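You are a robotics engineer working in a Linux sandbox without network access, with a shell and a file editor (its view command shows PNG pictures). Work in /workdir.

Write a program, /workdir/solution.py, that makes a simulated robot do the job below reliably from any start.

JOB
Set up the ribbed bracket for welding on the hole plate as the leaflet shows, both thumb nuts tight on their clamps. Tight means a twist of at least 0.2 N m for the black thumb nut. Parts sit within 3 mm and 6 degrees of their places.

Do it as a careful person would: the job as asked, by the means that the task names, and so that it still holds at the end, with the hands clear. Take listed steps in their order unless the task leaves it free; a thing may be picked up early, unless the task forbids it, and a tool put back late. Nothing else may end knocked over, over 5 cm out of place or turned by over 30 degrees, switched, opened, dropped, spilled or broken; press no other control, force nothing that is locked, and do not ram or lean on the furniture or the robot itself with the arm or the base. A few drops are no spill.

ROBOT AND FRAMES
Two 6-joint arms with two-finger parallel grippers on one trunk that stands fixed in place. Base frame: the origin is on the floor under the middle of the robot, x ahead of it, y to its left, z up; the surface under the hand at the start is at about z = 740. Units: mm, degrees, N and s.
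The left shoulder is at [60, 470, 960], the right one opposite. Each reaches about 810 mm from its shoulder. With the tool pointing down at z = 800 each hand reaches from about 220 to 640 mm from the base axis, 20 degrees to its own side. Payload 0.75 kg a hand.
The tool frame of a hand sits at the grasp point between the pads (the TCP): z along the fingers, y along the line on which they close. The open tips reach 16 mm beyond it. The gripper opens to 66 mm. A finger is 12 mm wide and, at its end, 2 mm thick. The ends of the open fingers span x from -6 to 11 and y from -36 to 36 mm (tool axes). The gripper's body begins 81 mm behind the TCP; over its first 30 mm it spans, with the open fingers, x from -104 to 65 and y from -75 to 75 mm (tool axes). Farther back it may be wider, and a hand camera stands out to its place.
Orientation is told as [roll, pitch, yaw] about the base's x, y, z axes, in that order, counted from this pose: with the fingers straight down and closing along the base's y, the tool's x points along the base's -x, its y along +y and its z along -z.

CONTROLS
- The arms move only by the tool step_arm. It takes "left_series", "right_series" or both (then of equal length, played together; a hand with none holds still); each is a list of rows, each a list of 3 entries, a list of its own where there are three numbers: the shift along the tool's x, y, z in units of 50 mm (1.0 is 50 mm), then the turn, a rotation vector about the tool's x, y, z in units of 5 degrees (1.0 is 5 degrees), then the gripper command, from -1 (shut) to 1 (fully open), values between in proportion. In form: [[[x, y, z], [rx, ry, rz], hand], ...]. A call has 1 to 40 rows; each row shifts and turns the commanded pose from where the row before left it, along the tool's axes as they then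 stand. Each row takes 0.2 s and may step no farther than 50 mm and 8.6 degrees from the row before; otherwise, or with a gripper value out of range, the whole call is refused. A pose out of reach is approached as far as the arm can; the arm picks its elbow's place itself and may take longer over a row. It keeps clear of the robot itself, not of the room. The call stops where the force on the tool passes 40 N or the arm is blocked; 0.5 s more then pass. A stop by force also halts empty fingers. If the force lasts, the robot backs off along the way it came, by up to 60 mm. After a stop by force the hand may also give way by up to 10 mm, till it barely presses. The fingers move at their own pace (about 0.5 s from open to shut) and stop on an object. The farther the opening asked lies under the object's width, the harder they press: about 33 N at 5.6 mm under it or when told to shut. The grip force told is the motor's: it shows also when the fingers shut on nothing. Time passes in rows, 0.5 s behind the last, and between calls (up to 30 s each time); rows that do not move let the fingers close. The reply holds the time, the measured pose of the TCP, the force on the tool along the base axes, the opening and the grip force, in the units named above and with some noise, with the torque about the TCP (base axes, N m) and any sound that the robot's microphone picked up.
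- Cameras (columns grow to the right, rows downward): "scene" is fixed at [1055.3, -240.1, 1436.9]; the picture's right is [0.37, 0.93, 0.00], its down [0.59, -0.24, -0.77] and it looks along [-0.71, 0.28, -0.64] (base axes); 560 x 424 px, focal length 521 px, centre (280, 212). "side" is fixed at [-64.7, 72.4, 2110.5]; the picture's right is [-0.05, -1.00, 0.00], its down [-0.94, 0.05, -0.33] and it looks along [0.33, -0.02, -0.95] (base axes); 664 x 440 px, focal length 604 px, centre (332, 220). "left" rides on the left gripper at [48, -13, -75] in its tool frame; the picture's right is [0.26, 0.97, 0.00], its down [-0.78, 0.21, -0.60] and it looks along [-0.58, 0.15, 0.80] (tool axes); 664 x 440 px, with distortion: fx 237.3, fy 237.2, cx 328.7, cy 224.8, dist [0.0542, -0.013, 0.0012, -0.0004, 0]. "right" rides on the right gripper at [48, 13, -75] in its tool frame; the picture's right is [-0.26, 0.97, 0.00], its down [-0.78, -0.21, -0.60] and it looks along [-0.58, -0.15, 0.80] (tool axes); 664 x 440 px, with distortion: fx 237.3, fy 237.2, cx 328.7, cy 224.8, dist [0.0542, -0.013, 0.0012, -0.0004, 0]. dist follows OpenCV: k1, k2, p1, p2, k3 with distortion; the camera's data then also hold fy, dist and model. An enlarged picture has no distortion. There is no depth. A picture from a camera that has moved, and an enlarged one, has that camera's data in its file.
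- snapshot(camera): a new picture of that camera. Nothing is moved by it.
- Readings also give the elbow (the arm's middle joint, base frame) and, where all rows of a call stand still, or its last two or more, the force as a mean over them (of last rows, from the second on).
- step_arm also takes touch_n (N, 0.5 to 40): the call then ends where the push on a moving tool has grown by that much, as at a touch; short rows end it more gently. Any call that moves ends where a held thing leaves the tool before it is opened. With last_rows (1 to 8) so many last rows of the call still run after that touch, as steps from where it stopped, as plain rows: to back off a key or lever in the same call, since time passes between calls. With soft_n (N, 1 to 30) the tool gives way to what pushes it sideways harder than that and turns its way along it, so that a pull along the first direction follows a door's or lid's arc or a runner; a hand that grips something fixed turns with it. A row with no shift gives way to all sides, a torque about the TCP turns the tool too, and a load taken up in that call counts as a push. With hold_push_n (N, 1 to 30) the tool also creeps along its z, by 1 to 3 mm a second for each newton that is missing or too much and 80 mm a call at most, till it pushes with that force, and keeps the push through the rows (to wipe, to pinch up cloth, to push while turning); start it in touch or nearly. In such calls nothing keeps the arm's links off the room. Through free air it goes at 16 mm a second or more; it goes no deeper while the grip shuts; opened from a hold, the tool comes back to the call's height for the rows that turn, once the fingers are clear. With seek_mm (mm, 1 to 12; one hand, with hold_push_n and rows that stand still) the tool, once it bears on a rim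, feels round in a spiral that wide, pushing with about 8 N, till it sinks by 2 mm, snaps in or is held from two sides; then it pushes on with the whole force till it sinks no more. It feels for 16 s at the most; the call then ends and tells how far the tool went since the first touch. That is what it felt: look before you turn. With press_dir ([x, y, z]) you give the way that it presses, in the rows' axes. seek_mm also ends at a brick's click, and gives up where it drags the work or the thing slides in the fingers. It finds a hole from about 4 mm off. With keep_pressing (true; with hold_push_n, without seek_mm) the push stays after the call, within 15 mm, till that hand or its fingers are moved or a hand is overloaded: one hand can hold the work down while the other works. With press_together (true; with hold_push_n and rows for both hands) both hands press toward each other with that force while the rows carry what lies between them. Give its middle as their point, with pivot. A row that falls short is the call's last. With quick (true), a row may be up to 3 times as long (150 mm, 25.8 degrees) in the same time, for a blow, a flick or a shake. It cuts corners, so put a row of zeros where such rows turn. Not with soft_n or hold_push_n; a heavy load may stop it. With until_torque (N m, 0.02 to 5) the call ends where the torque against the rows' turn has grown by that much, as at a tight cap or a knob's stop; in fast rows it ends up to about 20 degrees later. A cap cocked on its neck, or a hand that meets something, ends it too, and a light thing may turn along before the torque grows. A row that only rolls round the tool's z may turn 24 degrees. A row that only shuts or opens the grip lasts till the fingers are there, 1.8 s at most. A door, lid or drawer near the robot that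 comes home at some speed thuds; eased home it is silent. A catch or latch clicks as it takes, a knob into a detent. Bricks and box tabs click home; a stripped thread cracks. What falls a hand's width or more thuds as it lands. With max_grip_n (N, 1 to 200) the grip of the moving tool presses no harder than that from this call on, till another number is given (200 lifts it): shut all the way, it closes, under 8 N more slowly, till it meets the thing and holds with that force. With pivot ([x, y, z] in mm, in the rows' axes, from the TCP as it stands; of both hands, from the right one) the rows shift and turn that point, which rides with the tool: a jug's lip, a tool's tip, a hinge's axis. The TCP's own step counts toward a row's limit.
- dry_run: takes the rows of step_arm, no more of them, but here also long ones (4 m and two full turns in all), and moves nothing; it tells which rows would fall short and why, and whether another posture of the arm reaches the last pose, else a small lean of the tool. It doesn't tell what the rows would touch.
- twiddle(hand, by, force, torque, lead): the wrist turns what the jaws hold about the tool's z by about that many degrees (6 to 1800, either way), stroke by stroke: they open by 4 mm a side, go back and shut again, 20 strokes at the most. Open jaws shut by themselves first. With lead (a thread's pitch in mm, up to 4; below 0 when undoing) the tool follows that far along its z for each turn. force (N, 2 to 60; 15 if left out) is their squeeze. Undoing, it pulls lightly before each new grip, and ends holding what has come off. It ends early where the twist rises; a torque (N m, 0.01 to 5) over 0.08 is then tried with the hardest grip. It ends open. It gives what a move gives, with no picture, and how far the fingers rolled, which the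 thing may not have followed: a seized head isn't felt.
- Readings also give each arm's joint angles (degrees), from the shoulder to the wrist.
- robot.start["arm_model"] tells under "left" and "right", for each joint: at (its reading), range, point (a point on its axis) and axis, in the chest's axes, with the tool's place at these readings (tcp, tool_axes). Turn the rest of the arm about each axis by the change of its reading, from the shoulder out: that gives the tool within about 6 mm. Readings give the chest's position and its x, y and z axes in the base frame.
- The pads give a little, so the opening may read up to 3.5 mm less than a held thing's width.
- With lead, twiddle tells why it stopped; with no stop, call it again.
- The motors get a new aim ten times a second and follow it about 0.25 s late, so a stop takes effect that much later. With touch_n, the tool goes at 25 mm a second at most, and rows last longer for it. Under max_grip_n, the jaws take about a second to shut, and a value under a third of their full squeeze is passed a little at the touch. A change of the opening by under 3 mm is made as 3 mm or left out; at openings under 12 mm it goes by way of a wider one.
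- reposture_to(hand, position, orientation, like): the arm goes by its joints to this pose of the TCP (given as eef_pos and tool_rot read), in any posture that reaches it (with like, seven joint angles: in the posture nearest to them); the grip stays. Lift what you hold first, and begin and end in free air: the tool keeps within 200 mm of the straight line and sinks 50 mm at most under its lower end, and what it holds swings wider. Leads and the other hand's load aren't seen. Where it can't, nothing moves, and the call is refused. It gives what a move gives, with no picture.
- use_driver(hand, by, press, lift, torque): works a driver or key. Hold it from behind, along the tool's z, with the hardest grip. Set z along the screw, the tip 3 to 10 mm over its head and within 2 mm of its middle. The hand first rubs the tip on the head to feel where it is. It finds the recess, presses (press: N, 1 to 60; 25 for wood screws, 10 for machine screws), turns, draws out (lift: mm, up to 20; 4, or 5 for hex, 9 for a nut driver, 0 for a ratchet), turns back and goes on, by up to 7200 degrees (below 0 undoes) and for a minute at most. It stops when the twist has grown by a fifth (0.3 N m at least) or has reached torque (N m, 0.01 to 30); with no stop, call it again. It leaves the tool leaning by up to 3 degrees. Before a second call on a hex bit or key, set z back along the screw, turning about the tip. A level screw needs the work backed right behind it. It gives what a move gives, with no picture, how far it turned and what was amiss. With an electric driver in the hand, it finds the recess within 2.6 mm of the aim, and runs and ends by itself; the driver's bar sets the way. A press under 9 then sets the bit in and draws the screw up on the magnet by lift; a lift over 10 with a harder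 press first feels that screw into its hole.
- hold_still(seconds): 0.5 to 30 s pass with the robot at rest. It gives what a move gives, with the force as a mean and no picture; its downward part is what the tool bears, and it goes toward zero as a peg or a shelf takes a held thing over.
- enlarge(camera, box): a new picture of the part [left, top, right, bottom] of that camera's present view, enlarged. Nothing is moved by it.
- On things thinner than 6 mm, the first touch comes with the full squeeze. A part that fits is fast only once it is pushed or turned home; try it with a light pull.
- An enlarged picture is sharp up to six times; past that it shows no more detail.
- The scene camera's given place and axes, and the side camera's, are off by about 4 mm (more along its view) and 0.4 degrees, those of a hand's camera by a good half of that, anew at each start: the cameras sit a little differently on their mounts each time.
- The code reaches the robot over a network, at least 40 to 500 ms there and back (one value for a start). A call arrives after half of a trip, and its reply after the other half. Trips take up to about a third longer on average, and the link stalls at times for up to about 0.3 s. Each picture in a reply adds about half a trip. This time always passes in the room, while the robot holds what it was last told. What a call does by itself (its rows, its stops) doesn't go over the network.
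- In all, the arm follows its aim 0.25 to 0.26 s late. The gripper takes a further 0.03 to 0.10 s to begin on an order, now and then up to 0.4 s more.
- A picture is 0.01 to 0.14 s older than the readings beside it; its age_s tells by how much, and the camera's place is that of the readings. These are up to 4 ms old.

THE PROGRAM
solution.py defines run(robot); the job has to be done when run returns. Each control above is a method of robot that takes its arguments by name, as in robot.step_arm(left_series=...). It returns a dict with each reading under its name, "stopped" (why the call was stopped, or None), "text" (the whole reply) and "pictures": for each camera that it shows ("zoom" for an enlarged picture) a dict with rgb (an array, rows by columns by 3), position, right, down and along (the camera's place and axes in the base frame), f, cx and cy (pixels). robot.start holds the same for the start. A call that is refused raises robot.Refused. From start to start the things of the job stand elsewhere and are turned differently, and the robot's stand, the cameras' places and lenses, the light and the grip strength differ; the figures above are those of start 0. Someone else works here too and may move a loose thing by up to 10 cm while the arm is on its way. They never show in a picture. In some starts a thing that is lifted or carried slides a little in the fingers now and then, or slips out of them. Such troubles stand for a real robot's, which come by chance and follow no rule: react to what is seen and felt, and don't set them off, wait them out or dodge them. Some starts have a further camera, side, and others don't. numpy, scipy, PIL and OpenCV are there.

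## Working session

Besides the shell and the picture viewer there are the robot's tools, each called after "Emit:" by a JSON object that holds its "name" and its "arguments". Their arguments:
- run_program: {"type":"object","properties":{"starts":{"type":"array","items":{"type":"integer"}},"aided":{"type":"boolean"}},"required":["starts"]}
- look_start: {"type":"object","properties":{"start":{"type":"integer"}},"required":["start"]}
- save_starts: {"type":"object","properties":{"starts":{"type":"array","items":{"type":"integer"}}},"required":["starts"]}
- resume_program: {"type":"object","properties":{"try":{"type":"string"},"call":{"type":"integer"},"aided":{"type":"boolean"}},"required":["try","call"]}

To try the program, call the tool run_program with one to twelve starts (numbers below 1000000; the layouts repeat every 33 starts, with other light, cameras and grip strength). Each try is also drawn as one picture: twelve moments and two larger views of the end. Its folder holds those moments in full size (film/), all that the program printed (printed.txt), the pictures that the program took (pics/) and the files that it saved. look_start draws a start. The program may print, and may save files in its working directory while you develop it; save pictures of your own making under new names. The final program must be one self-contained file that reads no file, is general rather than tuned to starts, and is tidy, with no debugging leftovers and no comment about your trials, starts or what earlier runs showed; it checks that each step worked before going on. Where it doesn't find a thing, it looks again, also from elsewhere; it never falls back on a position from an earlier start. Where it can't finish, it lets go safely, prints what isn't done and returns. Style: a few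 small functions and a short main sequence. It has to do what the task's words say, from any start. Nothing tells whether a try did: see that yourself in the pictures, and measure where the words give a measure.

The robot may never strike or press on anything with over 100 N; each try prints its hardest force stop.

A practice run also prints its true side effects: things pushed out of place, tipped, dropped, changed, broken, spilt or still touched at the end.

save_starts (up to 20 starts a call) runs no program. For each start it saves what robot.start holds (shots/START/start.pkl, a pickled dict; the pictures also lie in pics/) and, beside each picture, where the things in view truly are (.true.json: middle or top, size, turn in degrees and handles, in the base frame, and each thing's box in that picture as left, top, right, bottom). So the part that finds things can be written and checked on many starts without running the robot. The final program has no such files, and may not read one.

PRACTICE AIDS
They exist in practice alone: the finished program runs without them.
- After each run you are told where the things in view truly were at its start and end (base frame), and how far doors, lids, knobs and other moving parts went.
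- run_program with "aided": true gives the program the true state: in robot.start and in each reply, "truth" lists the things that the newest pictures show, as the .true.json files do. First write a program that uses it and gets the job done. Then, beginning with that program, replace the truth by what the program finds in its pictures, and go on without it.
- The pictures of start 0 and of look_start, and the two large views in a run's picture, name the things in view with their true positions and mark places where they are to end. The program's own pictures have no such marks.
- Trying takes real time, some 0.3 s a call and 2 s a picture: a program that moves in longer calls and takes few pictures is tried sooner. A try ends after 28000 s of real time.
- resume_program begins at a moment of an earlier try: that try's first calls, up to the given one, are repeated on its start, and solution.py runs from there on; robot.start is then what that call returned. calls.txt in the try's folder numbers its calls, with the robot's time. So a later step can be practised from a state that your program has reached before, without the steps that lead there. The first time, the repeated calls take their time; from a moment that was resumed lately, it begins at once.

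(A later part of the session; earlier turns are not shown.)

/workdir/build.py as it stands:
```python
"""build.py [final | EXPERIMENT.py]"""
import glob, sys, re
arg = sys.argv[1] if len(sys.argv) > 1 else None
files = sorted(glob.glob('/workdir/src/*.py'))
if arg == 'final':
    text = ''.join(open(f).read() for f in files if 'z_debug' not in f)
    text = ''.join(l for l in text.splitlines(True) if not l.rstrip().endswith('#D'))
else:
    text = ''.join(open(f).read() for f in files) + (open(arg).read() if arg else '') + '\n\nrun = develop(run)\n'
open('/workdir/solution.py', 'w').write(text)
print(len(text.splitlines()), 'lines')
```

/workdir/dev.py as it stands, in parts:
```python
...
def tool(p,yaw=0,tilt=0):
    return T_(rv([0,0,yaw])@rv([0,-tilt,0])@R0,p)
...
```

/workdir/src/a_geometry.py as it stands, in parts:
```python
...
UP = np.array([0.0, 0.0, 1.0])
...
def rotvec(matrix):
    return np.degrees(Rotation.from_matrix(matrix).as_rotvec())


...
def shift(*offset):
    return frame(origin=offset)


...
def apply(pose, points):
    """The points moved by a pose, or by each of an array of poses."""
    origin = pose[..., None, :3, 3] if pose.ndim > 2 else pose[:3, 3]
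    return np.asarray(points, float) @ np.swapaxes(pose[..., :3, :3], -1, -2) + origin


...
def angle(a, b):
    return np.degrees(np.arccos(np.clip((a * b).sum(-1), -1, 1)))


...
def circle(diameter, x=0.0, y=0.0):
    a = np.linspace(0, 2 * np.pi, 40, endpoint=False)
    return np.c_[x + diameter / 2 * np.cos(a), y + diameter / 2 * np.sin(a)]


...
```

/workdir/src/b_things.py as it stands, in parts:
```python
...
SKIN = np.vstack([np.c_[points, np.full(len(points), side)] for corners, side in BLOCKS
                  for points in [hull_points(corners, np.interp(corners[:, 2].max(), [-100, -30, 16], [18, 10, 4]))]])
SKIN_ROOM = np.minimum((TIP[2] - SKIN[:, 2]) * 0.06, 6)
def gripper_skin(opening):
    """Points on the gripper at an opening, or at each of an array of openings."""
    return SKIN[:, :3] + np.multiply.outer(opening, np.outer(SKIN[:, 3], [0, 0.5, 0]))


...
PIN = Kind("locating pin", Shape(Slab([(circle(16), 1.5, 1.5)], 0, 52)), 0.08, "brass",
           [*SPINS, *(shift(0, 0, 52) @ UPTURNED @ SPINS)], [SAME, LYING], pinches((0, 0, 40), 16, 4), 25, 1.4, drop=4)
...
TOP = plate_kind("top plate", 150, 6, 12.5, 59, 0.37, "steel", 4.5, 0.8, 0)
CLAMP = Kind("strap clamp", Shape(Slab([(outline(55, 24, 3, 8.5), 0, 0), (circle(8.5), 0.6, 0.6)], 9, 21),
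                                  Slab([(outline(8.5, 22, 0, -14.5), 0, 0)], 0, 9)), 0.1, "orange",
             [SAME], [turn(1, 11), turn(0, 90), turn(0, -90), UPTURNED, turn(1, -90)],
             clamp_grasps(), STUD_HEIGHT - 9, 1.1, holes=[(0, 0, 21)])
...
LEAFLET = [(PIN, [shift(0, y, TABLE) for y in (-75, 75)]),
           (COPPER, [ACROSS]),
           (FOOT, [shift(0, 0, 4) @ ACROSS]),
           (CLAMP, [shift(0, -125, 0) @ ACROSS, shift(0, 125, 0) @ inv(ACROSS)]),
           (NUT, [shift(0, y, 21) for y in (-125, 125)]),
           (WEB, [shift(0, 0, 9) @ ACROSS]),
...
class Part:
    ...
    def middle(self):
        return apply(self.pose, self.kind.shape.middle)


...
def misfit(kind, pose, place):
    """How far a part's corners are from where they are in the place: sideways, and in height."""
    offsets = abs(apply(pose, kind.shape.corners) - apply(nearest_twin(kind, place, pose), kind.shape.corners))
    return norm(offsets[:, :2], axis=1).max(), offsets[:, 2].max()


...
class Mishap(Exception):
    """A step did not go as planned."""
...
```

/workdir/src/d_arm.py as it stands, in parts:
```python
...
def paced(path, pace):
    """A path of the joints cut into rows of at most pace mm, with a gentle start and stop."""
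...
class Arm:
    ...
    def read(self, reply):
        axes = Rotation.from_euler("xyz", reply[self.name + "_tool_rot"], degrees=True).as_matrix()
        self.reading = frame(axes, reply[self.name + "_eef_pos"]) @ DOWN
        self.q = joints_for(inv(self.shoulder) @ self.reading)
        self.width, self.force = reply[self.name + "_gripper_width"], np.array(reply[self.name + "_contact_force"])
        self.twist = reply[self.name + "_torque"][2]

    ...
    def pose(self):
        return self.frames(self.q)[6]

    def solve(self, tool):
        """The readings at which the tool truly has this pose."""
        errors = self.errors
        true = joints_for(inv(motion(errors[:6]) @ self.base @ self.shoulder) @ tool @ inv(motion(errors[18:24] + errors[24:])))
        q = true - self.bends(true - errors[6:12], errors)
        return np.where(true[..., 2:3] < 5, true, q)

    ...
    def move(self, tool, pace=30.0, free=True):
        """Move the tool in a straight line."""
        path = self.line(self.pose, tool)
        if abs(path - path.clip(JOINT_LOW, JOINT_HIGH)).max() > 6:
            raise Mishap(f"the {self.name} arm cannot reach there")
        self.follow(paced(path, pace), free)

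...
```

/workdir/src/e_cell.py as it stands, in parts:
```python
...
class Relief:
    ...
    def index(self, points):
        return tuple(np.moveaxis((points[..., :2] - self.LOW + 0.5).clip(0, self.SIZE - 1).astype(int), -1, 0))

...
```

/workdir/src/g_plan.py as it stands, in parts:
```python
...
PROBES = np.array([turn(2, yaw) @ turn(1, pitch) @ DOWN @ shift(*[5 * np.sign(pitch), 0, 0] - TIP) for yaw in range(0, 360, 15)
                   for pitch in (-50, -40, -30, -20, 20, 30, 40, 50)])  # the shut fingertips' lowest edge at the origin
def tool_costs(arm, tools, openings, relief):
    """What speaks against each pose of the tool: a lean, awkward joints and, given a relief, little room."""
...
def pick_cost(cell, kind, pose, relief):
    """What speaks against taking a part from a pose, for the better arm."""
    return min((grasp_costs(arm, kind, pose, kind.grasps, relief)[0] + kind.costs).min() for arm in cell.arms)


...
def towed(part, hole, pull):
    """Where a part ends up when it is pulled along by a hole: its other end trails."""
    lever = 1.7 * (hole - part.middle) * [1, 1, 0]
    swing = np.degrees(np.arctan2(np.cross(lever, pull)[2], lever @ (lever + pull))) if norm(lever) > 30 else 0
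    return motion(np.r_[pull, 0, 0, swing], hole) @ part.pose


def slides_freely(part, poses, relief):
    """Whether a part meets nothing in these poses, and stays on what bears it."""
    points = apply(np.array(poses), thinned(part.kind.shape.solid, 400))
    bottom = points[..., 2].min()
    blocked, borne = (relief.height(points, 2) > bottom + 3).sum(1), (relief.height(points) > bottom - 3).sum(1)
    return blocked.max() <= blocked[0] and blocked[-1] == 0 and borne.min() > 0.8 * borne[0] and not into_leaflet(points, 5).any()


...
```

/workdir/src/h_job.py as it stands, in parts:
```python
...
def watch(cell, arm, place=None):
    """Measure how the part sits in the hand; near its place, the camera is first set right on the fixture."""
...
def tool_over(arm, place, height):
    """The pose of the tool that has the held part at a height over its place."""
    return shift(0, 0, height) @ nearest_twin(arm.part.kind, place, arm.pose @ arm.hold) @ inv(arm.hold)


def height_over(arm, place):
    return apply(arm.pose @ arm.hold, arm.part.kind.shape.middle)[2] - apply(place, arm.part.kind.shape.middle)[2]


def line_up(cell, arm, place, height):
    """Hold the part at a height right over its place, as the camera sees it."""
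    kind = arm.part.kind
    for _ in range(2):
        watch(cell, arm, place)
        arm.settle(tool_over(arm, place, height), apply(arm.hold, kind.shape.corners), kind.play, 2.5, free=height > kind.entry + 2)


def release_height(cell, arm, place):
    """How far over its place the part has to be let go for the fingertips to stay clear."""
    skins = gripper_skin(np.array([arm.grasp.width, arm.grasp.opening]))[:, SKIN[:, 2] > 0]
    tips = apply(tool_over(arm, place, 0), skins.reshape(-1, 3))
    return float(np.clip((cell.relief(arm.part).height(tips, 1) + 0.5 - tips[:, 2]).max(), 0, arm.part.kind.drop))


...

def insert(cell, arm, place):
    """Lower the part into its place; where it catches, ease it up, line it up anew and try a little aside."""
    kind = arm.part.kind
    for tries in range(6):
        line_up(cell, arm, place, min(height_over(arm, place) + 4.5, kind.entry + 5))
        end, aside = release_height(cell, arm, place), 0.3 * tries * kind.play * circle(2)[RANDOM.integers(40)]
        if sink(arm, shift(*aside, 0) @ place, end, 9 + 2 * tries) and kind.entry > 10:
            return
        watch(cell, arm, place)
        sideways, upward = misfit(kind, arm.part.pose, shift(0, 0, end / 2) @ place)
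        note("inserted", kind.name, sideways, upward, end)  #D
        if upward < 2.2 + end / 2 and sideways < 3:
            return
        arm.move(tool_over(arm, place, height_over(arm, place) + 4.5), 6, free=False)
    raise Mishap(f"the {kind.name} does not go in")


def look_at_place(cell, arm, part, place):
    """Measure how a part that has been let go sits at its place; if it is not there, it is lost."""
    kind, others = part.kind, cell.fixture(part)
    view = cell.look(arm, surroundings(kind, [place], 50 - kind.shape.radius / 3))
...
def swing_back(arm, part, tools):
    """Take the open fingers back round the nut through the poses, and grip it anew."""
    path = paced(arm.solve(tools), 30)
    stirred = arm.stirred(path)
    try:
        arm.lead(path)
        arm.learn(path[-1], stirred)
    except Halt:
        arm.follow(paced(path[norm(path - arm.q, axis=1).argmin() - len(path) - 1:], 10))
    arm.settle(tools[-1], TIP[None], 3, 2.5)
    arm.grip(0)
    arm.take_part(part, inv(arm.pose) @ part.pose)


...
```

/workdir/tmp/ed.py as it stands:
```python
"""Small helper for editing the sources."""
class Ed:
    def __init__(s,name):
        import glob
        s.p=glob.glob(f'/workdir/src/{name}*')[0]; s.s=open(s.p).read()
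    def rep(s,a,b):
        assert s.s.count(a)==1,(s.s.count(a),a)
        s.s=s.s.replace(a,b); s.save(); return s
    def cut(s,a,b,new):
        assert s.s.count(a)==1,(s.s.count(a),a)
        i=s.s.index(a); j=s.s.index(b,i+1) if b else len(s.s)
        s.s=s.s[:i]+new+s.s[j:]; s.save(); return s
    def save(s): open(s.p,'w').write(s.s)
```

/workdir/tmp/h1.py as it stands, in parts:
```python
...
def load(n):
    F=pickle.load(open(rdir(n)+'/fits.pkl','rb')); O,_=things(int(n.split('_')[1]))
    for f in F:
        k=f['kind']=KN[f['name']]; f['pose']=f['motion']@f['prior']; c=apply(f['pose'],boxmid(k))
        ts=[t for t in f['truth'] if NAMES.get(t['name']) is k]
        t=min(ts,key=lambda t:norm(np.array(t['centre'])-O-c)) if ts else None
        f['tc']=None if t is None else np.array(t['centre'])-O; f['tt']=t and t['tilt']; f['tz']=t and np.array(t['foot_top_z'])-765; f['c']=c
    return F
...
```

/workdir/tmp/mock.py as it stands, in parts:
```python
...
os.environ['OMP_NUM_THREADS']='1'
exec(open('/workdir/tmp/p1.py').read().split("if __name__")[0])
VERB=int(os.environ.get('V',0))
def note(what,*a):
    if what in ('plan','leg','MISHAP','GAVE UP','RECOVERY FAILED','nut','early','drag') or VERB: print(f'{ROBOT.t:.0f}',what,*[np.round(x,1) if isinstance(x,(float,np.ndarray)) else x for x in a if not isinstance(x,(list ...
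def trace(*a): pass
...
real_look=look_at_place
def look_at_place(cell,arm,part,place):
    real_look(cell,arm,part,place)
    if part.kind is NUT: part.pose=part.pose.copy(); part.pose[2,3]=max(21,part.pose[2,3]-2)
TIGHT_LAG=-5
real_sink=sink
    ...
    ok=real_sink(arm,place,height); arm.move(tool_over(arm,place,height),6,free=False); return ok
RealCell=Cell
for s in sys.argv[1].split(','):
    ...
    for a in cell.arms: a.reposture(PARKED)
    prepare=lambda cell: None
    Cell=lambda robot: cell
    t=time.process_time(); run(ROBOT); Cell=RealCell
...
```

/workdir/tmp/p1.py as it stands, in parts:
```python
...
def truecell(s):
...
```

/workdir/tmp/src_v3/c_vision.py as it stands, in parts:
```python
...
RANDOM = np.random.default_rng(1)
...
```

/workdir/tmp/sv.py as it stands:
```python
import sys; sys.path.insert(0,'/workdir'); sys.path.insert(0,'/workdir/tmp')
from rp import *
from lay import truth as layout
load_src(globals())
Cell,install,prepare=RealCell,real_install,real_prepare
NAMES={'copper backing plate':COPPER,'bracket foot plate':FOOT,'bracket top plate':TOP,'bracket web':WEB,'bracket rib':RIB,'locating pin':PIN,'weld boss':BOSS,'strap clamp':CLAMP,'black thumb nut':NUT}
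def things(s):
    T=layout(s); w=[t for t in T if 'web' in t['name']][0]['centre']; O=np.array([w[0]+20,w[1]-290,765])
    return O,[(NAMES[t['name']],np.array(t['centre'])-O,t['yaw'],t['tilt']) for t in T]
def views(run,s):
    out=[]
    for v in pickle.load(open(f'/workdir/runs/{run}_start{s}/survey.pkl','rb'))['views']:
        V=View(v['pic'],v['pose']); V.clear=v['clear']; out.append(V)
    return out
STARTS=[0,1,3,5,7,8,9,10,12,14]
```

```bash
cd /workdir; cat > tmp/e3.py <<'EOF'
import sys; sys.path.insert(0,'/workdir/tmp')
from ed import Ed
h=Ed('h')
h.cut('def insert(','def look_at_place','''def insert(cell, arm, place):
    """Lower the part into its place; where it catches, ease it up, line it up anew and try a little aside."""
    kind = arm.part.kind
    for tries in range(6):
        height = min(height_over(arm, place) + 4.5, kind.entry + 5)
        if tries:
            arm.move(tool_over(arm, place, height), 6, free=False)
        line_up(cell, arm, place, height)
        end, aside = release_height(cell, arm, place), 0.3 * tries * kind.play * circle(2)[RANDOM.integers(40)]
        if sink(arm, shift(*aside, 0) @ place, end, 9 + 2 * tries) and kind.entry > 10:
            return
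        watch(cell, arm, place)
        sideways, upward = misfit(kind, arm.part.pose, shift(0, 0, end / 2) @ place)
        note("inserted", kind.name, sideways, upward, end)  #D
        if upward < 2.2 + end / 2 and sideways < 3:
            return
    raise Mishap(f"the {kind.name} does not go in")


''')
h.rep("    path = paced(arm.solve(tools), 30)\n    stirred","    path = paced(np.vstack([arm.q, arm.solve(tools)]), 30)\n    stirred")
s=open('/workdir/tmp/mock.py').read()
a=s.index('TIGHT_LAG=-5'); b=s.index('RealCell=Cell')
s=s[:a]+'''real_wind=wind
def wind(arm,tools,pieces,twists):
    real_wind(arm,tools,pieces,[-9]*3); twists+=[0.3,0.3] if arm.part.pose[2,3]<21.5 else [0]
real_sink=sink
def sink(arm,place,end,most):
    ok=real_sink(arm,place,end,most); arm.move(tool_over(arm,place,end),6,free=False); return ok
real_set=set_down
def set_down(cell,arm,tool):
    part=arm.part; pose=tool@arm.hold; real_set(cell,arm,tool); part.pose=pose
real_tow=tow
def tow(cell,part,arm,*a):
    ROBOT.target[arm.name]=0; real_tow(cell,part,arm,*a)
wake_up=survey=lambda cell: None
calibrate=lambda cell,arm: None
'''+s[b:]
s=s.replace("    prepare=lambda cell: None\n","").replace("'early','drag'","'tow'")
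open('/workdir/tmp/mock.py','w').write(s)
EOF
python3 tmp/e3.py; python3 build.py; export OMP_NUM_THREADS=1; (python3 tmp/mock.py 1,2 > tmp/o1.txt 2>&1 & python3 tmp/mock.py 11,14 > tmp/o2.txt 2>&1; wait); cat tmp/o1.txt tmp/o2.txt | cut -c1-200
```

```text
2106 lines
4 tow thumb nut right [98. 92. -9.] [ 23.2 -71.3   0. ] 50
24 plan locating pin 0.2 ('right', 'fit', array([ 0.,  0., 40.]), 16, 10, 10)
36 leg locating pin 0.1 fit
54 plan locating pin 2.4 ('right', 'fit', array([ 0.,  0., 40.]), 16, 30, 30)
65 leg locating pin 0.7 fit
86 plan copper plate 1.7 ('right', 'fit', array([7., 0., 2.]), 56, 15, 15)
97 leg copper plate 0.6 fit
116 plan foot plate 1.0 ('right', 'fit', array([7. , 0. , 2.5]), 56, 15, 15)
130 leg foot plate 0.5 fit
148 plan strap clamp 0.1 ('right', 'fit', array([ 6. ,  0. , 15.5]), 24, 1, 10)
163 leg strap clamp 0.1 fit
180 plan strap clamp 6.9 ('left', 'fit', array([ 6. ,  0. , 15.5]), 24, 29, 40)
196 leg strap clamp 5.2 fit
220 plan thumb nut 4.5 ('right', 'fit', array([ 0.,  0., 11.]), 27.4, 35, 35)
244 leg thumb nut 1.2 fit
256 nut 2.5 19 1 [ 0.1 -0.  -5.1  0.  -0.  -0. ]
286 plan thumb nut 0.0 ('right', 'fit', array([ 0.,  0., 11.]), 27.4, 0, 0)
301 nut -3.4 65 6 [-0. -0. -5. -0.  0. -0.]
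359 plan thumb nut 2.8 ('right', 'fit', array([ 0.,  0., 11.]), 27.4, 35, 35)
375 leg thumb nut 1.8 fit
383 nut 2.5 15 1 [-0.1  0.  -5.1 -0.   0.   0. ]
410 plan thumb nut 3.7 ('right', 'fit', array([ 0.,  0., 11.]), 27.4, 40, 40)
431 nut -3.4 16 0 [-0.  0. -5. -0.  0.  0.]
452 plan web 9.4 ('left', 'hand over', array([30.,  0., 37.]), 4, 20, 20)
475 leg web 8.0 hand over
478 plan web 1.7 ('right', 'fit', array([30.,  0., 37.]), 4, 20, 20)
497 leg web 0.4 fit
510 plan rib 10.5 ('left', 'hand over', array([13.,  0., 39.]), 4, 30, 30)
529 leg rib 8.9 hand over
542 plan rib 2.1 ('right', 'fit', array([13.,  0., 39.]), 4, 30, 30)
561 leg rib 1.0 fit
591 plan rib 10.1 ('left', 'hand over', array([13.,  0., 39.]), 4, 30, 30)
611 leg rib 8.9 hand over
622 plan rib 2.1 ('right', 'fit', array([13.,  0., 39.]), 4, 30, 30)
641 leg rib 1.0 fit
671 plan rib 10.0 ('left', 'hand over', array([13.,  0., 39.]), 4, 30, 30)
691 leg rib 8.9 hand over
702 plan rib 2.1 ('right', 'fit', array([13.,  0., 39.]), 4, 30, 30)
721 leg rib 1.0 fit
751 plan rib 10.1 ('left', 'hand over', array([13.,  0., 39.]), 4, 30, 30)
771 leg rib 8.9 hand over
782 plan rib 2.1 ('right', 'fit', array([13.,  0., 39.]), 4, 30, 30)
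801 leg rib 1.0 fit
830 plan top plate inf None
830 MISHAP no hand can take the top plate 
832 plan top plate inf None
832 MISHAP no hand can take the top plate 
835 plan top plate inf None
835 MISHAP no hand can take the top plate 
837 plan top plate inf None
837 MISHAP no hand can take the top plate 
840 plan top plate inf None
840 MISHAP no hand can take the top plate 
Stopped, as a top plate could not be fitted: no hand can take the top plate. Not fitted: top plate, weld boss, weld boss
840 GAVE UP a top plate could not be fitted: no hand can take the top plate
START 1 sim time 849 cpu 14 left ['top plate', 'weld boss', 'weld boss']
4 plan locating pin 7.2 ('left', 'set down', array([ 0.,  0., 40.]), 16, 10, 10)
15 leg locating pin 7.1 set down
28 plan locating pin 0.7 ('right', 'fit', array([ 0.,  0., 40.]), 16, 20, 20)
44 leg locating pin 0.4 fit
62 plan locating pin 1.5 ('left', 'fit', array([ 0.,  0., 40.]), 16, 30, 30)
78 leg locating pin 0.8 fit
97 plan copper plate 3.8 ('right', 'fit', array([7., 0., 2.]), 56, 35, 35)
113 leg copper plate 2.0 fit
135 plan foot plate 3.2 ('right', 'fit', array([0. , 0. , 2.5]), 56, 35, 35)
149 leg foot plate 2.1 fit
168 plan strap clamp 0.5 ('right', 'fit', array([ 6. ,  0. , 15.5]), 24, 1, 10)
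182 leg strap clamp 0.5 fit
199 plan strap clamp 7.4 ('right', 'set down', array([ 6. ,  0. , 15.5]), 24, 1, 1)
213 leg strap clamp 7.4 set down
226 plan strap clamp 1.4 ('left', 'fit', array([ 6. ,  0. , 15.5]), 24, 19, 30)
242 leg strap clamp 1.0 fit
259 plan thumb nut 0.4 ('right', 'fit', array([ 0.,  0., 11.]), 27.4, 10, 10)
274 leg thumb nut 0.3 fit
283 nut 2.5 28 8 [ 0.   0.  -5.1  0.  -0.   0. ]
304 plan thumb nut 0.4 ('right', 'fit', array([ 0.,  0., 11.]), 27.4, 15, 15)
323 nut -1.5 30 7 [ 0.  -0.1 -5.1 -0.  -0.   0. ]
365 plan thumb nut 12.3 ('left', 'fit', array([ 0.,  0., 18.]), 27.4, 35, 35)
389 leg thumb nut 1.9 fit
400 nut 2.3 25 10 [-0.   0.1 -5.3  0.   0.   0. ]
420 plan thumb nut 1.2 ('left', 'fit', array([ 0.,  0., 11.]), 27.4, 25, 25)
438 nut -1.4 22 5 [ 0. -0. -5. -0. -0.  0.]
473 plan web 5.4 ('left', 'fit', array([30.,  0., 37.]), 4, 40, 40)
493 leg web 3.1 fit
510 plan rib 10.1 ('left', 'hand over', array([13.,  0., 39.]), 4, 30, 30)
531 leg rib 8.9 hand over
542 plan rib 2.2 ('right', 'fit', array([13.,  0., 39.]), 4, 30, 30)
561 leg rib 1.0 fit
591 plan rib 10.5 ('left', 'hand over', array([13.,  0., 39.]), 4, 30, 30)
611 leg rib 9.2 hand over
622 plan rib 2.5 ('right', 'fit', array([13.,  0., 39.]), 4, 30, 30)
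641 leg rib 1.3 fit
671 plan rib 6.5 ('left', 'fit', array([13.,  0., 39.]), 4, 40, 40)
692 leg rib 3.5 fit
715 plan rib 4.2 ('left', 'fit', array([-13.,   0.,  39.]), 4, 30, 30)
734 leg rib 2.5 fit
758 tow top plate right [ 129. -367.   -9.] [-104.6  -34.     0. ] 20
788 plan top plate 3.3 ('right', 'fit', array([0., 0., 3.]), 56, 35, 35)
800 leg top plate 2.3 fit
815 plan weld boss 2.0 ('right', 'fit', array([0., 0., 8.]), 22, 30, 30)
836 leg weld boss 1.1 fit
849 plan weld boss 2.0 ('left', 'fit', array([0., 0., 8.]), 22, 30, 30)
866 leg weld boss 1.5 fit
START 2 sim time 884 cpu 16 left []
4 plan strap clamp inf None
4 MISHAP no hand can take the strap clamp 
6 plan strap clamp inf None
6 MISHAP no hand can take the strap clamp 
9 plan strap clamp inf None
9 MISHAP no hand can take the strap clamp 
11 plan strap clamp inf None
11 MISHAP no hand can take the strap clamp 
14 plan strap clamp inf None
14 MISHAP no hand can take the strap clamp 
Stopped, as a strap clamp could not be fitted: no hand can take the strap clamp. Not fitted: locating pin, locating pin, copper plate, foot plate, strap clamp, strap clamp, thumb nut, thumb nut, web, 
14 GAVE UP a strap clamp could not be fitted: no hand can take the strap clamp
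START 11 sim time 16 cpu 2 left ['locating pin', 'locating pin', 'copper plate', 'foot plate', 'strap clamp', 'strap clamp', 'thumb nut', 'thumb nut', 'web', 'rib', 'rib', 'rib', 'rib', 'top plate', '
4 plan thumb nut 13.1 ('left', 'set down', array([ 0. ,  0. , 13.5]), 27.4, 45, 45)
17 leg thumb nut 7.9 set down
37 plan locating pin 4.0 ('left', 'fit', array([ 0.,  0., 40.]), 16, 40, 40)
47 leg locating pin 2.7 fit
67 plan locating pin 0.9 ('left', 'fit', array([ 0.,  0., 40.]), 16, 20, 20)
83 leg locating pin 0.6 fit
101 plan copper plate 16.6 ('right', 'hand over', array([14.,  0.,  2.]), 56, 30, 30)
117 leg copper plate 13.9 hand over
120 plan copper plate 7.2 ('left', 'fit', array([14.,  0.,  2.]), 56, 40, 40)
139 leg copper plate 3.9 fit
157 plan foot plate 15.5 ('right', 'hand over', array([14. ,  0. ,  2.5]), 56, 30, 30)
178 leg foot plate 13.4 hand over
181 plan foot plate 6.6 ('left', 'fit', array([14. ,  0. ,  2.5]), 56, 40, 40)
200 leg foot plate 3.9 fit
220 plan strap clamp 6.0 ('right', 'set down', array([ 6. ,  0. , 15.5]), 24, 1, 1)
242 leg strap clamp 6.0 set down
255 plan strap clamp 6.0 ('right', 'set down', array([ 6. ,  0. , 15.5]), 24, 1, 1)
263 leg strap clamp 6.0 set down
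272 plan strap clamp 6.0 ('right', 'set down', array([ 6. ,  0. , 15.5]), 24, 1, 1)
281 leg strap clamp 6.0 set down
290 plan strap clamp 6.0 ('right', 'set down', array([ 6. ,  0. , 15.5]), 24, 1, 1)
299 leg strap clamp 6.0 set down
307 plan strap clamp 6.0 ('right', 'set down', array([ 6. ,  0. , 15.5]), 24, 1, 1)
316 leg strap clamp 6.0 set down
325 plan strap clamp 6.0 ('right', 'set down', array([ 6. ,  0. , 15.5]), 24, 1, 1)
334 leg strap clamp 6.0 set down
343 plan strap clamp 6.0 ('right', 'set down', array([ 6. ,  0. , 15.5]), 24, 1, 1)
351 leg strap clamp 6.0 set down
360 plan strap clamp 6.0 ('right', 'set down', array([ 6. ,  0. , 15.5]), 24, 1, 1)
369 leg strap clamp 6.0 set down
378 plan strap clamp 6.0 ('right', 'set down', array([ 6. ,  0. , 15.5]), 24, 1, 1)
387 leg strap clamp 6.0 set down
395 plan strap clamp 6.0 ('right', 'set down', array([ 6. ,  0. , 15.5]), 24, 1, 1)
404 leg strap clamp 6.0 set down
413 plan strap clamp 6.0 ('right', 'set down', array([ 6. ,  0. , 15.5]), 24, 1, 1)
422 leg strap clamp 6.0 set down
431 plan strap clamp 6.0 ('right', 'set down', array([ 6. ,  0. , 15.5]), 24, 1, 1)
439 leg strap clamp 6.0 set down
448 plan strap clamp 6.0 ('right', 'set down', array([ 6. ,  0. , 15.5]), 24, 1, 1)
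457 leg strap clamp 6.0 set down
466 plan strap clamp 6.0 ('right', 'set down', array([ 6. ,  0. , 15.5]), 24, 1, 1)
475 leg strap clamp 6.0 set down
483 plan strap clamp 6.0 ('right', 'set down', array([ 6. ,  0. , 15.5]), 24, 1, 1)
492 leg strap clamp 6.0 set down
Stopped, as a strap clamp could not be fitted: it takes too many steps. Not fitted: strap clamp, strap clamp, thumb nut, thumb nut, web, rib, rib, rib, rib, top plate, weld boss, weld boss
501 GAVE UP a strap clamp could not be fitted: it takes too many steps
START 14 sim time 507 cpu 29 left ['strap clamp', 'strap clamp', 'thumb nut', 'thumb nut', 'web', 'rib', 'rib', 'rib', 'rib', 'top plate', 'weld boss', 'weld boss']
```

```bash
cd /workdir; export OMP_NUM_THREADS=1; cat > tmp/p6.py <<'EOF'
exec(open('/workdir/tmp/p1.py').read().split("if __name__")[0])
np.set_printoptions(precision=1,suppress=True,linewidth=200)
def upto(s,kind):
    cell=truecell(s)
    for k,places in LEAFLET:
        if k is kind: break
        for place in places:
            part=min((p for p in cell.parts if p.kind is k and p.place is None),key=lambda p:p.middle[1]); part.pose=part.place=place
    return cell
if __name__=='__main__':
    cell=upto(14,CLAMP); place=LEAFLET[3][1][0]; arm=cell.arms[1]
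    for g in CLAMP.grasps:
        t=place@g.pose; lean=angle(t[:3,2],-UP)
        if 25<lean<61 and arm.solve(t)[2]>8:
            room=cell.relief().room(apply(t,gripper_skin(g.opening)))-SKIN_ROOM
            print(g.width,g.point,round(lean),arm.solve(t).round(),tool_costs(arm,t[None],g.opening,None),room.min().round(1),apply(t,gripper_skin(g.opening))[room.argmin()],SKIN[room.argmin()])
    for s,kind in ((1,TOP),(2,TOP),(14,TOP),(11,CLAMP)):
        cell=upto(s,kind if kind is TOP else PIN); part=max((p for p in cell.parts if p.kind is kind),key=lambda p:p.middle[0])
        print(s,kind.name,part.middle,rotvec(part.pose[:3,:3]),cell.arms[0].base[:3,3])
        relief=cell.relief(part)
        for hole in apply(part.pose,kind.holes):
            print(' hole',hole,[tool_costs(arm,shift(*hole)@PROBES,0,relief).min().round(1) for arm in cell.arms],[tool_costs(arm,shift(*hole)@PROBES,0,None).min().round(1) for arm in cell.arms])
            for way in circle(2)[::2]:
                out=[]
                for length in (25,45,75,110):
                    pulls=np.outer(np.linspace(0,length,6),[*way,0])
                    out.append(f"{pick_cost(cell,kind,towed(part,hole,pulls[-1]),relief):.1f}" if slides_freely(part,[towed(part,hole,p) for p in pulls],relief) else '-')
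                if set(out)!={'-'}: print('   ',way,out)
EOF
python3 tmp/p6.py
```

```text
24 [ 6.   0.  15.5] 60 [ 24.  -9.  30.  67.  59. -99.] [inf] 6.0 [  76.  -198.2  106.3] [ -36.  -76. -101.    0.]
24 [ 6.   0.  15.5] 50 [ 26.  -9.  24.  53.  60. -86.] [inf] 6.0 [  76.  -181.3  118.7] [ -36.  -76. -101.    0.]
24 [ 6.   0.  15.5] 40 [ 28.  -5.  11.  38.  66. -72.] [inf] 6.0 [  76.  -162.4  127.9] [ -36.  -76. -101.    0.]
24 [ 6.   0.  15.5] 40 [ 28.  -7.  15.  39.  65. 106.] [inf] 6.0 [ -76.  -222.2   77.8] [ -36.  -76. -101.    0.]
24 [ 6.   0.  15.5] 50 [26. -9. 26. 53. 59. 92.] [inf] 6.0 [ -76.  -231.4   58.9] [ -36.  -76. -101.    0.]
24 [ 6.   0.  15.5] 60 [24. -9. 30. 68. 59. 80.] [inf] -15.7 [ -25.  -263.4  -24.7] [-104.  -25.  -92.    0.]
24 [ 6.   0.  18.5] 40 [ 28.  -5.  10.  38.  67. -72.] [inf] 6.0 [  76.  -161.4  129.7] [ -36.  -76. -101.    0.]
24 [ 6.   0.  18.5] 45 [ 27.  -8.  19.  45.  62. -79.] [inf] 6.0 [  76.  -171.   125.6] [ -36.  -76. -101.    0.]
24 [ 6.   0.  18.5] 50 [ 26.  -9.  24.  53.  60. -86.] [inf] 6.0 [  76.  -180.1  120.7] [ -36.  -76. -101.    0.]
24 [ 6.   0.  18.5] 55 [ 25. -10.  27.  60.  59. -93.] [inf] 6.0 [  76.  -188.8  115. ] [ -36.  -76. -101.    0.]
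24 [ 6.  0. 21.] 40 [ 28.  -5.  11.  38.  67. -72.] [inf] 6.0 [  76.  -161.4  132.2] [ -36.  -76. -101.    0.]
24 [ 6.  0. 21.] 45 [ 27.  -9.  19.  45.  62. -79.] [inf] 6.0 [  76.  -171.   128.1] [ -36.  -76. -101.    0.]
24 [ 6.  0. 21.] 50 [ 26. -10.  24.  53.  60. -86.] [inf] 6.0 [  76.  -180.1  123.2] [ -36.  -76. -101.    0.]
24 [ 6.  0. 21.] 55 [ 25. -10.  27.  60.  59. -92.] [inf] 6.0 [  76.  -188.8  117.5] [ -36.  -76. -101.    0.]
24 [ 6.  0. 23.] 40 [ 28.  -6.  11.  38.  67. -72.] [inf] 6.0 [  76.  -161.4  134.2] [ -36.  -76. -101.    0.]
24 [ 6.  0. 23.] 45 [ 27.  -9.  19.  45.  62. -79.] [inf] 6.0 [  76.  -171.   130.1] [ -36.  -76. -101.    0.]
24 [ 6.  0. 23.] 50 [ 26. -10.  24.  53.  60. -86.] [inf] 6.0 [  76.  -180.1  125.2] [ -36.  -76. -101.    0.]
24 [ 6.  0. 23.] 55 [ 25. -10.  28.  60.  59. -92.] [inf] 6.0 [  76.  -188.8  119.5] [ -36.  -76. -101.    0.]
55 [ 8.5  0.  15. ] 30 [  45.  -11.   19.  -24.   61. -127.] [inf] -16.2 [ -3.3 -80.5  10.8] [-2. -3. 16. -1.]
55 [ 8.5  0.  15. ] 40 [  47.  -17.   36.  -40.   48. -111.] [2.5] -16.7 [ -2.5 -80.5  10.3] [-2. -3. 16. -1.]
55 [ 8.5  0.  15. ] 50 [ 49. -18.  44. -59.  42. -92.] [2.5] -17.1 [ -1.7 -80.5   9.9] [-2. -3. 16. -1.]
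55 [ 8.5  0.  15. ] 60 [ 51. -17.  49. -80.  43. -73.] [3.2] -24.2 [-152.4  -91.5  -24. ] [-107.   -25.   -98.5    0. ]
55 [ 8.5  0.  17.5] 30 [  45.  -11.   19.  -24.   61. -127.] [inf] -13.7 [ -3.3 -80.5  13.3] [-2. -3. 16. -1.]
55 [ 8.5  0.  17.5] 40 [  47.  -17.   36.  -39.   48. -111.] [2.5] -14.2 [ -2.5 -80.5  12.8] [-2. -3. 16. -1.]
55 [ 8.5  0.  17.5] 50 [ 49. -19.  44. -59.  43. -92.] [2.5] -14.6 [ -1.7 -80.5  12.4] [-2. -3. 16. -1.]
55 [ 8.5  0.  17.5] 60 [ 51. -18.  49. -79.  43. -73.] [3.2] -21.7 [-152.4  -91.5  -21.5] [-107.   -25.   -98.5    0. ]
55 [ 8.5  0.  15. ] 60 [ 51. -18.  49. -79.  43. 106.] [3.2] -17.3 [ -0.8 -80.5   9.7] [ 8.  3. 16.  1.]
55 [ 8.5  0.  15. ] 50 [ 49. -18.  43. -58.  43.  86.] [2.6] -17.1 [ -1.7 -80.5   9.9] [ 8.  3. 16.  1.]
55 [ 8.5  0.  15. ] 40 [ 47. -16.  34. -39.  49.  67.] [2.8] -16.7 [ -2.5 -80.5  10.3] [ 8.  3. 16.  1.]
55 [ 8.5  0.  15. ] 30 [ 45.  -9.  15. -23.  63.  52.] [inf] -16.2 [ -3.3 -80.5  10.8] [ 8.  3. 16.  1.]
55 [ 8.5  0.  17.5] 60 [ 51. -18.  49. -79.  43. 106.] [3.2] -14.8 [ -0.8 -80.5  12.2] [ 8.  3. 16.  1.]
55 [ 8.5  0.  17.5] 50 [ 49. -19.  43. -58.  43.  86.] [2.5] -14.6 [ -1.7 -80.5  12.4] [ 8.  3. 16.  1.]
55 [ 8.5  0.  17.5] 40 [ 47. -17.  34. -39.  49.  67.] [2.7] -14.2 [ -2.5 -80.5  12.8] [ 8.  3. 16.  1.]
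55 [ 8.5  0.  17.5] 30 [ 45.  -9.  15. -23.  63.  52.] [inf] -13.7 [ -3.3 -80.5  13.3] [ 8.  3. 16.  1.]
1 top plate [ 184. -313.  -22.] [  0.   0. -72.] [-540.  130. -765.]
 hole [ 165.8 -256.9  -19. ] [np.float64(inf), np.float64(2.8)] [np.float64(inf), np.float64(0.9)]
 hole [ 202.2 -369.1  -19. ] [np.float64(inf), np.float64(1.8)] [np.float64(inf), np.float64(1.8)]
2 top plate [ 128. -308.  -12.] [  0.   0. -89.] [-540.   30. -765.]
 hole [ 127. -249.   -9.] [np.float64(inf), np.float64(0.8)] [np.float64(inf), np.float64(0.8)]
    [0. 1.] ['inf', '-', '-', '-']
    [-0.3  1. ] ['inf', '-', '-', '-']
    [-0.6  0.8] ['inf', '-', '-', '-']
    [-0.8  0.6] ['inf', 'inf', '8.1', '2.0']
    [-1.   0.3] ['inf', 'inf', '3.0', '0.4']
    [-1.  0.] ['inf', '4.1', '2.1', '4.1']
    [-1.  -0.3] ['inf', '3.2', '1.0', '1.3']
    [-0.8 -0.6] ['inf', '4.3', '-', '-']
    [-0.6 -0.8] ['inf', '-', '-', '-']
    [-0.3 -1. ] ['inf', '-', '-', '-']
    [-0. -1.] ['inf', '-', '-', '-']
 hole [ 129. -367.   -9.] [np.float64(inf), np.float64(0.5)] [np.float64(inf), np.float64(0.5)]
    [-0.3  1. ] ['inf', '-', '-', '-']
    [-1.  0.] ['1.9', '-', '-', '-']
    [-1.  -0.3] ['2.1', '1.1', '3.2', '0.0']
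    [-0.8 -0.6] ['2.7', '1.3', '3.6', '1.4']
    [-0.6 -0.8] ['4.4', '2.4', '2.0', '0.3']
    [-0.3 -1. ] ['inf', '-', '-', '-']
    [-0. -1.] ['inf', '-', '-', '-']
14 top plate [ 123. -239.  -14.] [  4.7   4.7 -89.9] [-590.  -70. -765.]
 hole [ 123.  -180.6   -4.8] [np.float64(inf), np.float64(inf)] [np.float64(inf), np.float64(inf)]
    [0. 1.] ['-', '-', 'inf', 'inf']
 hole [ 123.  -298.   -17.2] [np.float64(inf), np.float64(2.2)] [np.float64(inf), np.float64(2.2)]
    [0. 1.] ['-', '-', 'inf', '-']
11 strap clamp [ 128.5 -105.4  -14.4] [-13.1   5.2 136.5] [-540.  -20. -765.]
 hole [ 131.6 -108.3   -6.1] [np.float64(inf), np.float64(3.8)] [np.float64(inf), np.float64(3.7)]
    [0. 1.] ['inf', 'inf', 'inf', '-']
    [-0.3  1. ] ['inf', 'inf', 'inf', '-']
    [-0.6  0.8] ['inf', '-', '-', '-']
    [-0.8  0.6] ['inf', '-', '-', '-']
    [-1.   0.3] ['inf', '-', '-', '-']
    [-1.  0.] ['inf', '-', '-', '-']
    [-1.  -0.3] ['inf', '-', '-', '-']
    [-0.8 -0.6] ['inf', '-', '-', '-']
    [-0.6 -0.8] ['inf', '-', '-', '-']
    [-0.3 -1. ] ['inf', '-', '-', '-']
    [-0. -1.] ['inf', 'inf', '-', '-']
```

```bash
cd /workdir; export OMP_NUM_THREADS=1; cat > tmp/p7.py <<'EOF'
exec(open('/workdir/tmp/p6.py').read().split("if __name__=='__main__':\n    cell=upto")[0])
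cell=upto(11,PIN); part=max((p for p in cell.parts if p.kind is CLAMP),key=lambda p:p.middle[0]); arm=cell.arms[1]
for g in CLAMP.grasps:
    t=part.pose@g.pose; lean=angle(t[:3,2],-UP)
    if 25<lean<66 and arm.solve(t)[2]>8:
        room=cell.relief().room(apply(t,gripper_skin(g.opening)))-SKIN_ROOM
        print(g.width,g.point,round(lean),arm.solve(t).round(),tool_costs(arm,t[None],g.opening,None),room.min().round(1),apply(t,gripper_skin(g.opening))[room.argmin()],SKIN[room.argmin()])
import glob
for f in sorted(glob.glob('/workdir/runs/024*')):
    st=pickle.load(open(sorted(glob.glob(f+'/state_*'),key=lambda f:float(f.split('state_')[1][:-4]))[-1],'rb'))
    for a in st['arms']: print(f[-3:],a['errors'][:6],a['errors'][6:12],a['errors'][12:18].round(2)*10)
EOF
python3 tmp/p7.py; ls shots/1/pics
```

```text
55 [ 8.5  0.  15. ] 41 [ 32. -13.  34.   3.  26. 159.] [5.9] -13.5 [ 67.9 -91.6 -11.6] [-13.5 -16.5 -15.   -1. ]
55 [ 8.5  0.  15. ] 51 [ 31. -16.  46.  34.  10. 128.] [inf] -20.0 [ -11.8 -217.4  -24.5] [-116.  -25. -118.    0.]
55 [ 8.5  0.  15. ] 61 [ 30. -15.  52. 128.  12.  33.] [inf] -50.2 [  -4.9 -218.6  -54.7] [-116.  -25. -118.    0.]
55 [ 8.5  0.  17.5] 41 [ 32. -14.  35.   3.  27. 159.] [5.8] -11.0 [ 67.5 -91.3  -9.2] [-13.5 -16.5 -15.   -1. ]
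55 [ 8.5  0.  17.5] 51 [ 31. -16.  46.  33.  10. 129.] [inf] -17.6 [ -12.2 -217.1  -22.1] [-116.  -25. -118.    0.]
55 [ 8.5  0.  17.5] 61 [ 30. -16.  52. 128.  12.  34.] [inf] -47.8 [  -5.3 -218.3  -52.3] [-116.  -25. -118.    0.]
55 [ 8.5  0.  15. ] 61 [  30.  -16.   51.  125.   12. -144.] [inf] -21.3 [  42.3 -109.6  -17.7] [ 28.  24. -43.   1.]
55 [ 8.5  0.  15. ] 51 [ 31. -16.  44.  30.  11. -48.] [inf] -15.2 [ 69.3 -90.6 -13.4] [ 14.5  16.5 -15.    1. ]
55 [ 8.5  0.  15. ] 41 [ 32. -12.  32.   3.  28. -21.] [4.] -10.3 [ 70.  -88.4  -8.5] [ 14.5  16.5 -15.    1. ]
55 [ 8.5  0.  17.5] 61 [  30.  -16.   51.  125.   12. -143.] [inf] -18.8 [  42.  -109.3  -15.3] [ 28.  24. -43.   1.]
55 [ 8.5  0.  17.5] 51 [ 31. -16.  44.  29.  11. -47.] [inf] -12.8 [ 68.9 -90.3 -10.9] [ 14.5  16.5 -15.    1. ]
55 [ 8.5  0.  17.5] 41 [ 32. -13.  32.   3.  28. -21.] [3.8] -7.9 [ 69.7 -88.1  -6. ] [ 14.5  16.5 -15.    1. ]
t12 [-5.5 -0.7 -3.7 -0.1  0.1  0.3] [-0.4  0.  -0.3  0.6 -1.5  3.6] [ 0.  -0.9 -0.9  0.4 -0.3  0. ]
t12 [-1.2 -2.6 -1.7 -0.1 -0.2 -0. ] [-0.9 -0.3  0.6  2.4 -1.   4.1] [ 0.  -0.9 -0.7 -0.6 -1.3  0. ]
t17 [-0.9  0.9 -6.7 -0.1  0.1  0. ] [ 0.1 -0.6 -0.1  0.3 -0.3  1.3] [ 0.  -0.6 -0.2  0.1 -0.3  0. ]
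t17 [-1.1  1.4 -6.   0.2  0.4 -0.1] [-0.1 -0.2 -0.6  1.  -0.2  1.2] [ 0.  -1.  -0.9  0.2  0.1  0. ]
rt4 [ 4.2 -4.6 -4.4  0.1 -0.2 -0.1] [-0.5  0.3 -0.2  2.6  2.2 -0.3] [ 0.  -1.  -0.4  0.1 -0.7  0. ]
rt4 [-2.6 -5.4 -1.8  0.1 -0.3  0. ] [-1.7 -0.1  0.7  5.3 -0.9  0.9] [ 0.  -0.9 -1.1 -1.  -1.9  0. ]
rt5 [-7.4  3.  -5.9 -0.1  0.1  0.2] [ 0.3 -0.2 -0.4 -1.3 -1.2 -0.6] [ 0.  -0.8 -0.6  0.1 -0.8  0. ]
rt5 [-0.4  4.2 -5.1 -0.1  0.1 -0.1] [ 0.5 -0.3  0.4 -1.9  0.5 -1.4] [ 0.  -0.9 -1.   0.3  0.1  0. ]
rt6 [-8.1  0.9 -1.1  0.2 -0.1  0.2] [-1.1 -0.1  0.2  3.5 -0.9 -0.1] [ 0.  -0.9 -0.7  0.6 -0.1  0. ]
rt6 [ 0.5  1.4 -1.7  0.1  0.2 -0.1] [-0.2 -0.2  0.   1.   2.   2.7] [ 0.  -1.  -1.  -0.2  0.1  0. ]
rt7 [-3.8 -6.4 -7.9 -0.2 -0.   0.4] [ 0.4  0.1 -0.4 -2.1 -1.2 -1.2] [ 0.  -0.9 -0.7 -0.7  0.2  0. ]
rt7 [  0.7  -7.2 -10.2   0.1   0.3   0.3] [-0.4 -0.1 -0.4  0.5  2.1  2.3] [ 0.  -1.  -0.7  0.4 -0.1  0. ]
rt8 [ 2.5 -1.6 -4.9 -0.1 -0.   0.1] [ 1.1  0.1 -0.1 -3.5 -0.4 -1.6] [ 0.  -0.9 -1.  -0.9 -0.6  0. ]
rt8 [-3.  -4.6 -7.1 -0.   0.1  0. ] [-0.3 -0.5 -0.   1.1 -2.1 -2.8] [ 0.  -0.9 -0.3  1.5 -0.5  0. ]
rt9 [ 2.5 -0.8  2.9  0.3 -0.4 -0.1] [-0.5  0.3  0.1  2.5 -0.1  1.2] [ 0.  -1.  -1.1 -0.5 -1.1  0. ]
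rt9 [ 5.2  1.7  2.5 -0.  -0.   0.2] [-0.4 -0.3  0.3  1.1  0.4 -0.2] [ 0.  -1.  -1.  -0.8 -0.4  0. ]
000_left.json
000_left.png
000_left.true.json
000_right.json
000_right.png
000_right.true.json
000_scene.json
000_scene.png
000_scene.true.json
000_side.json
000_side.png
000_side.true.json
```

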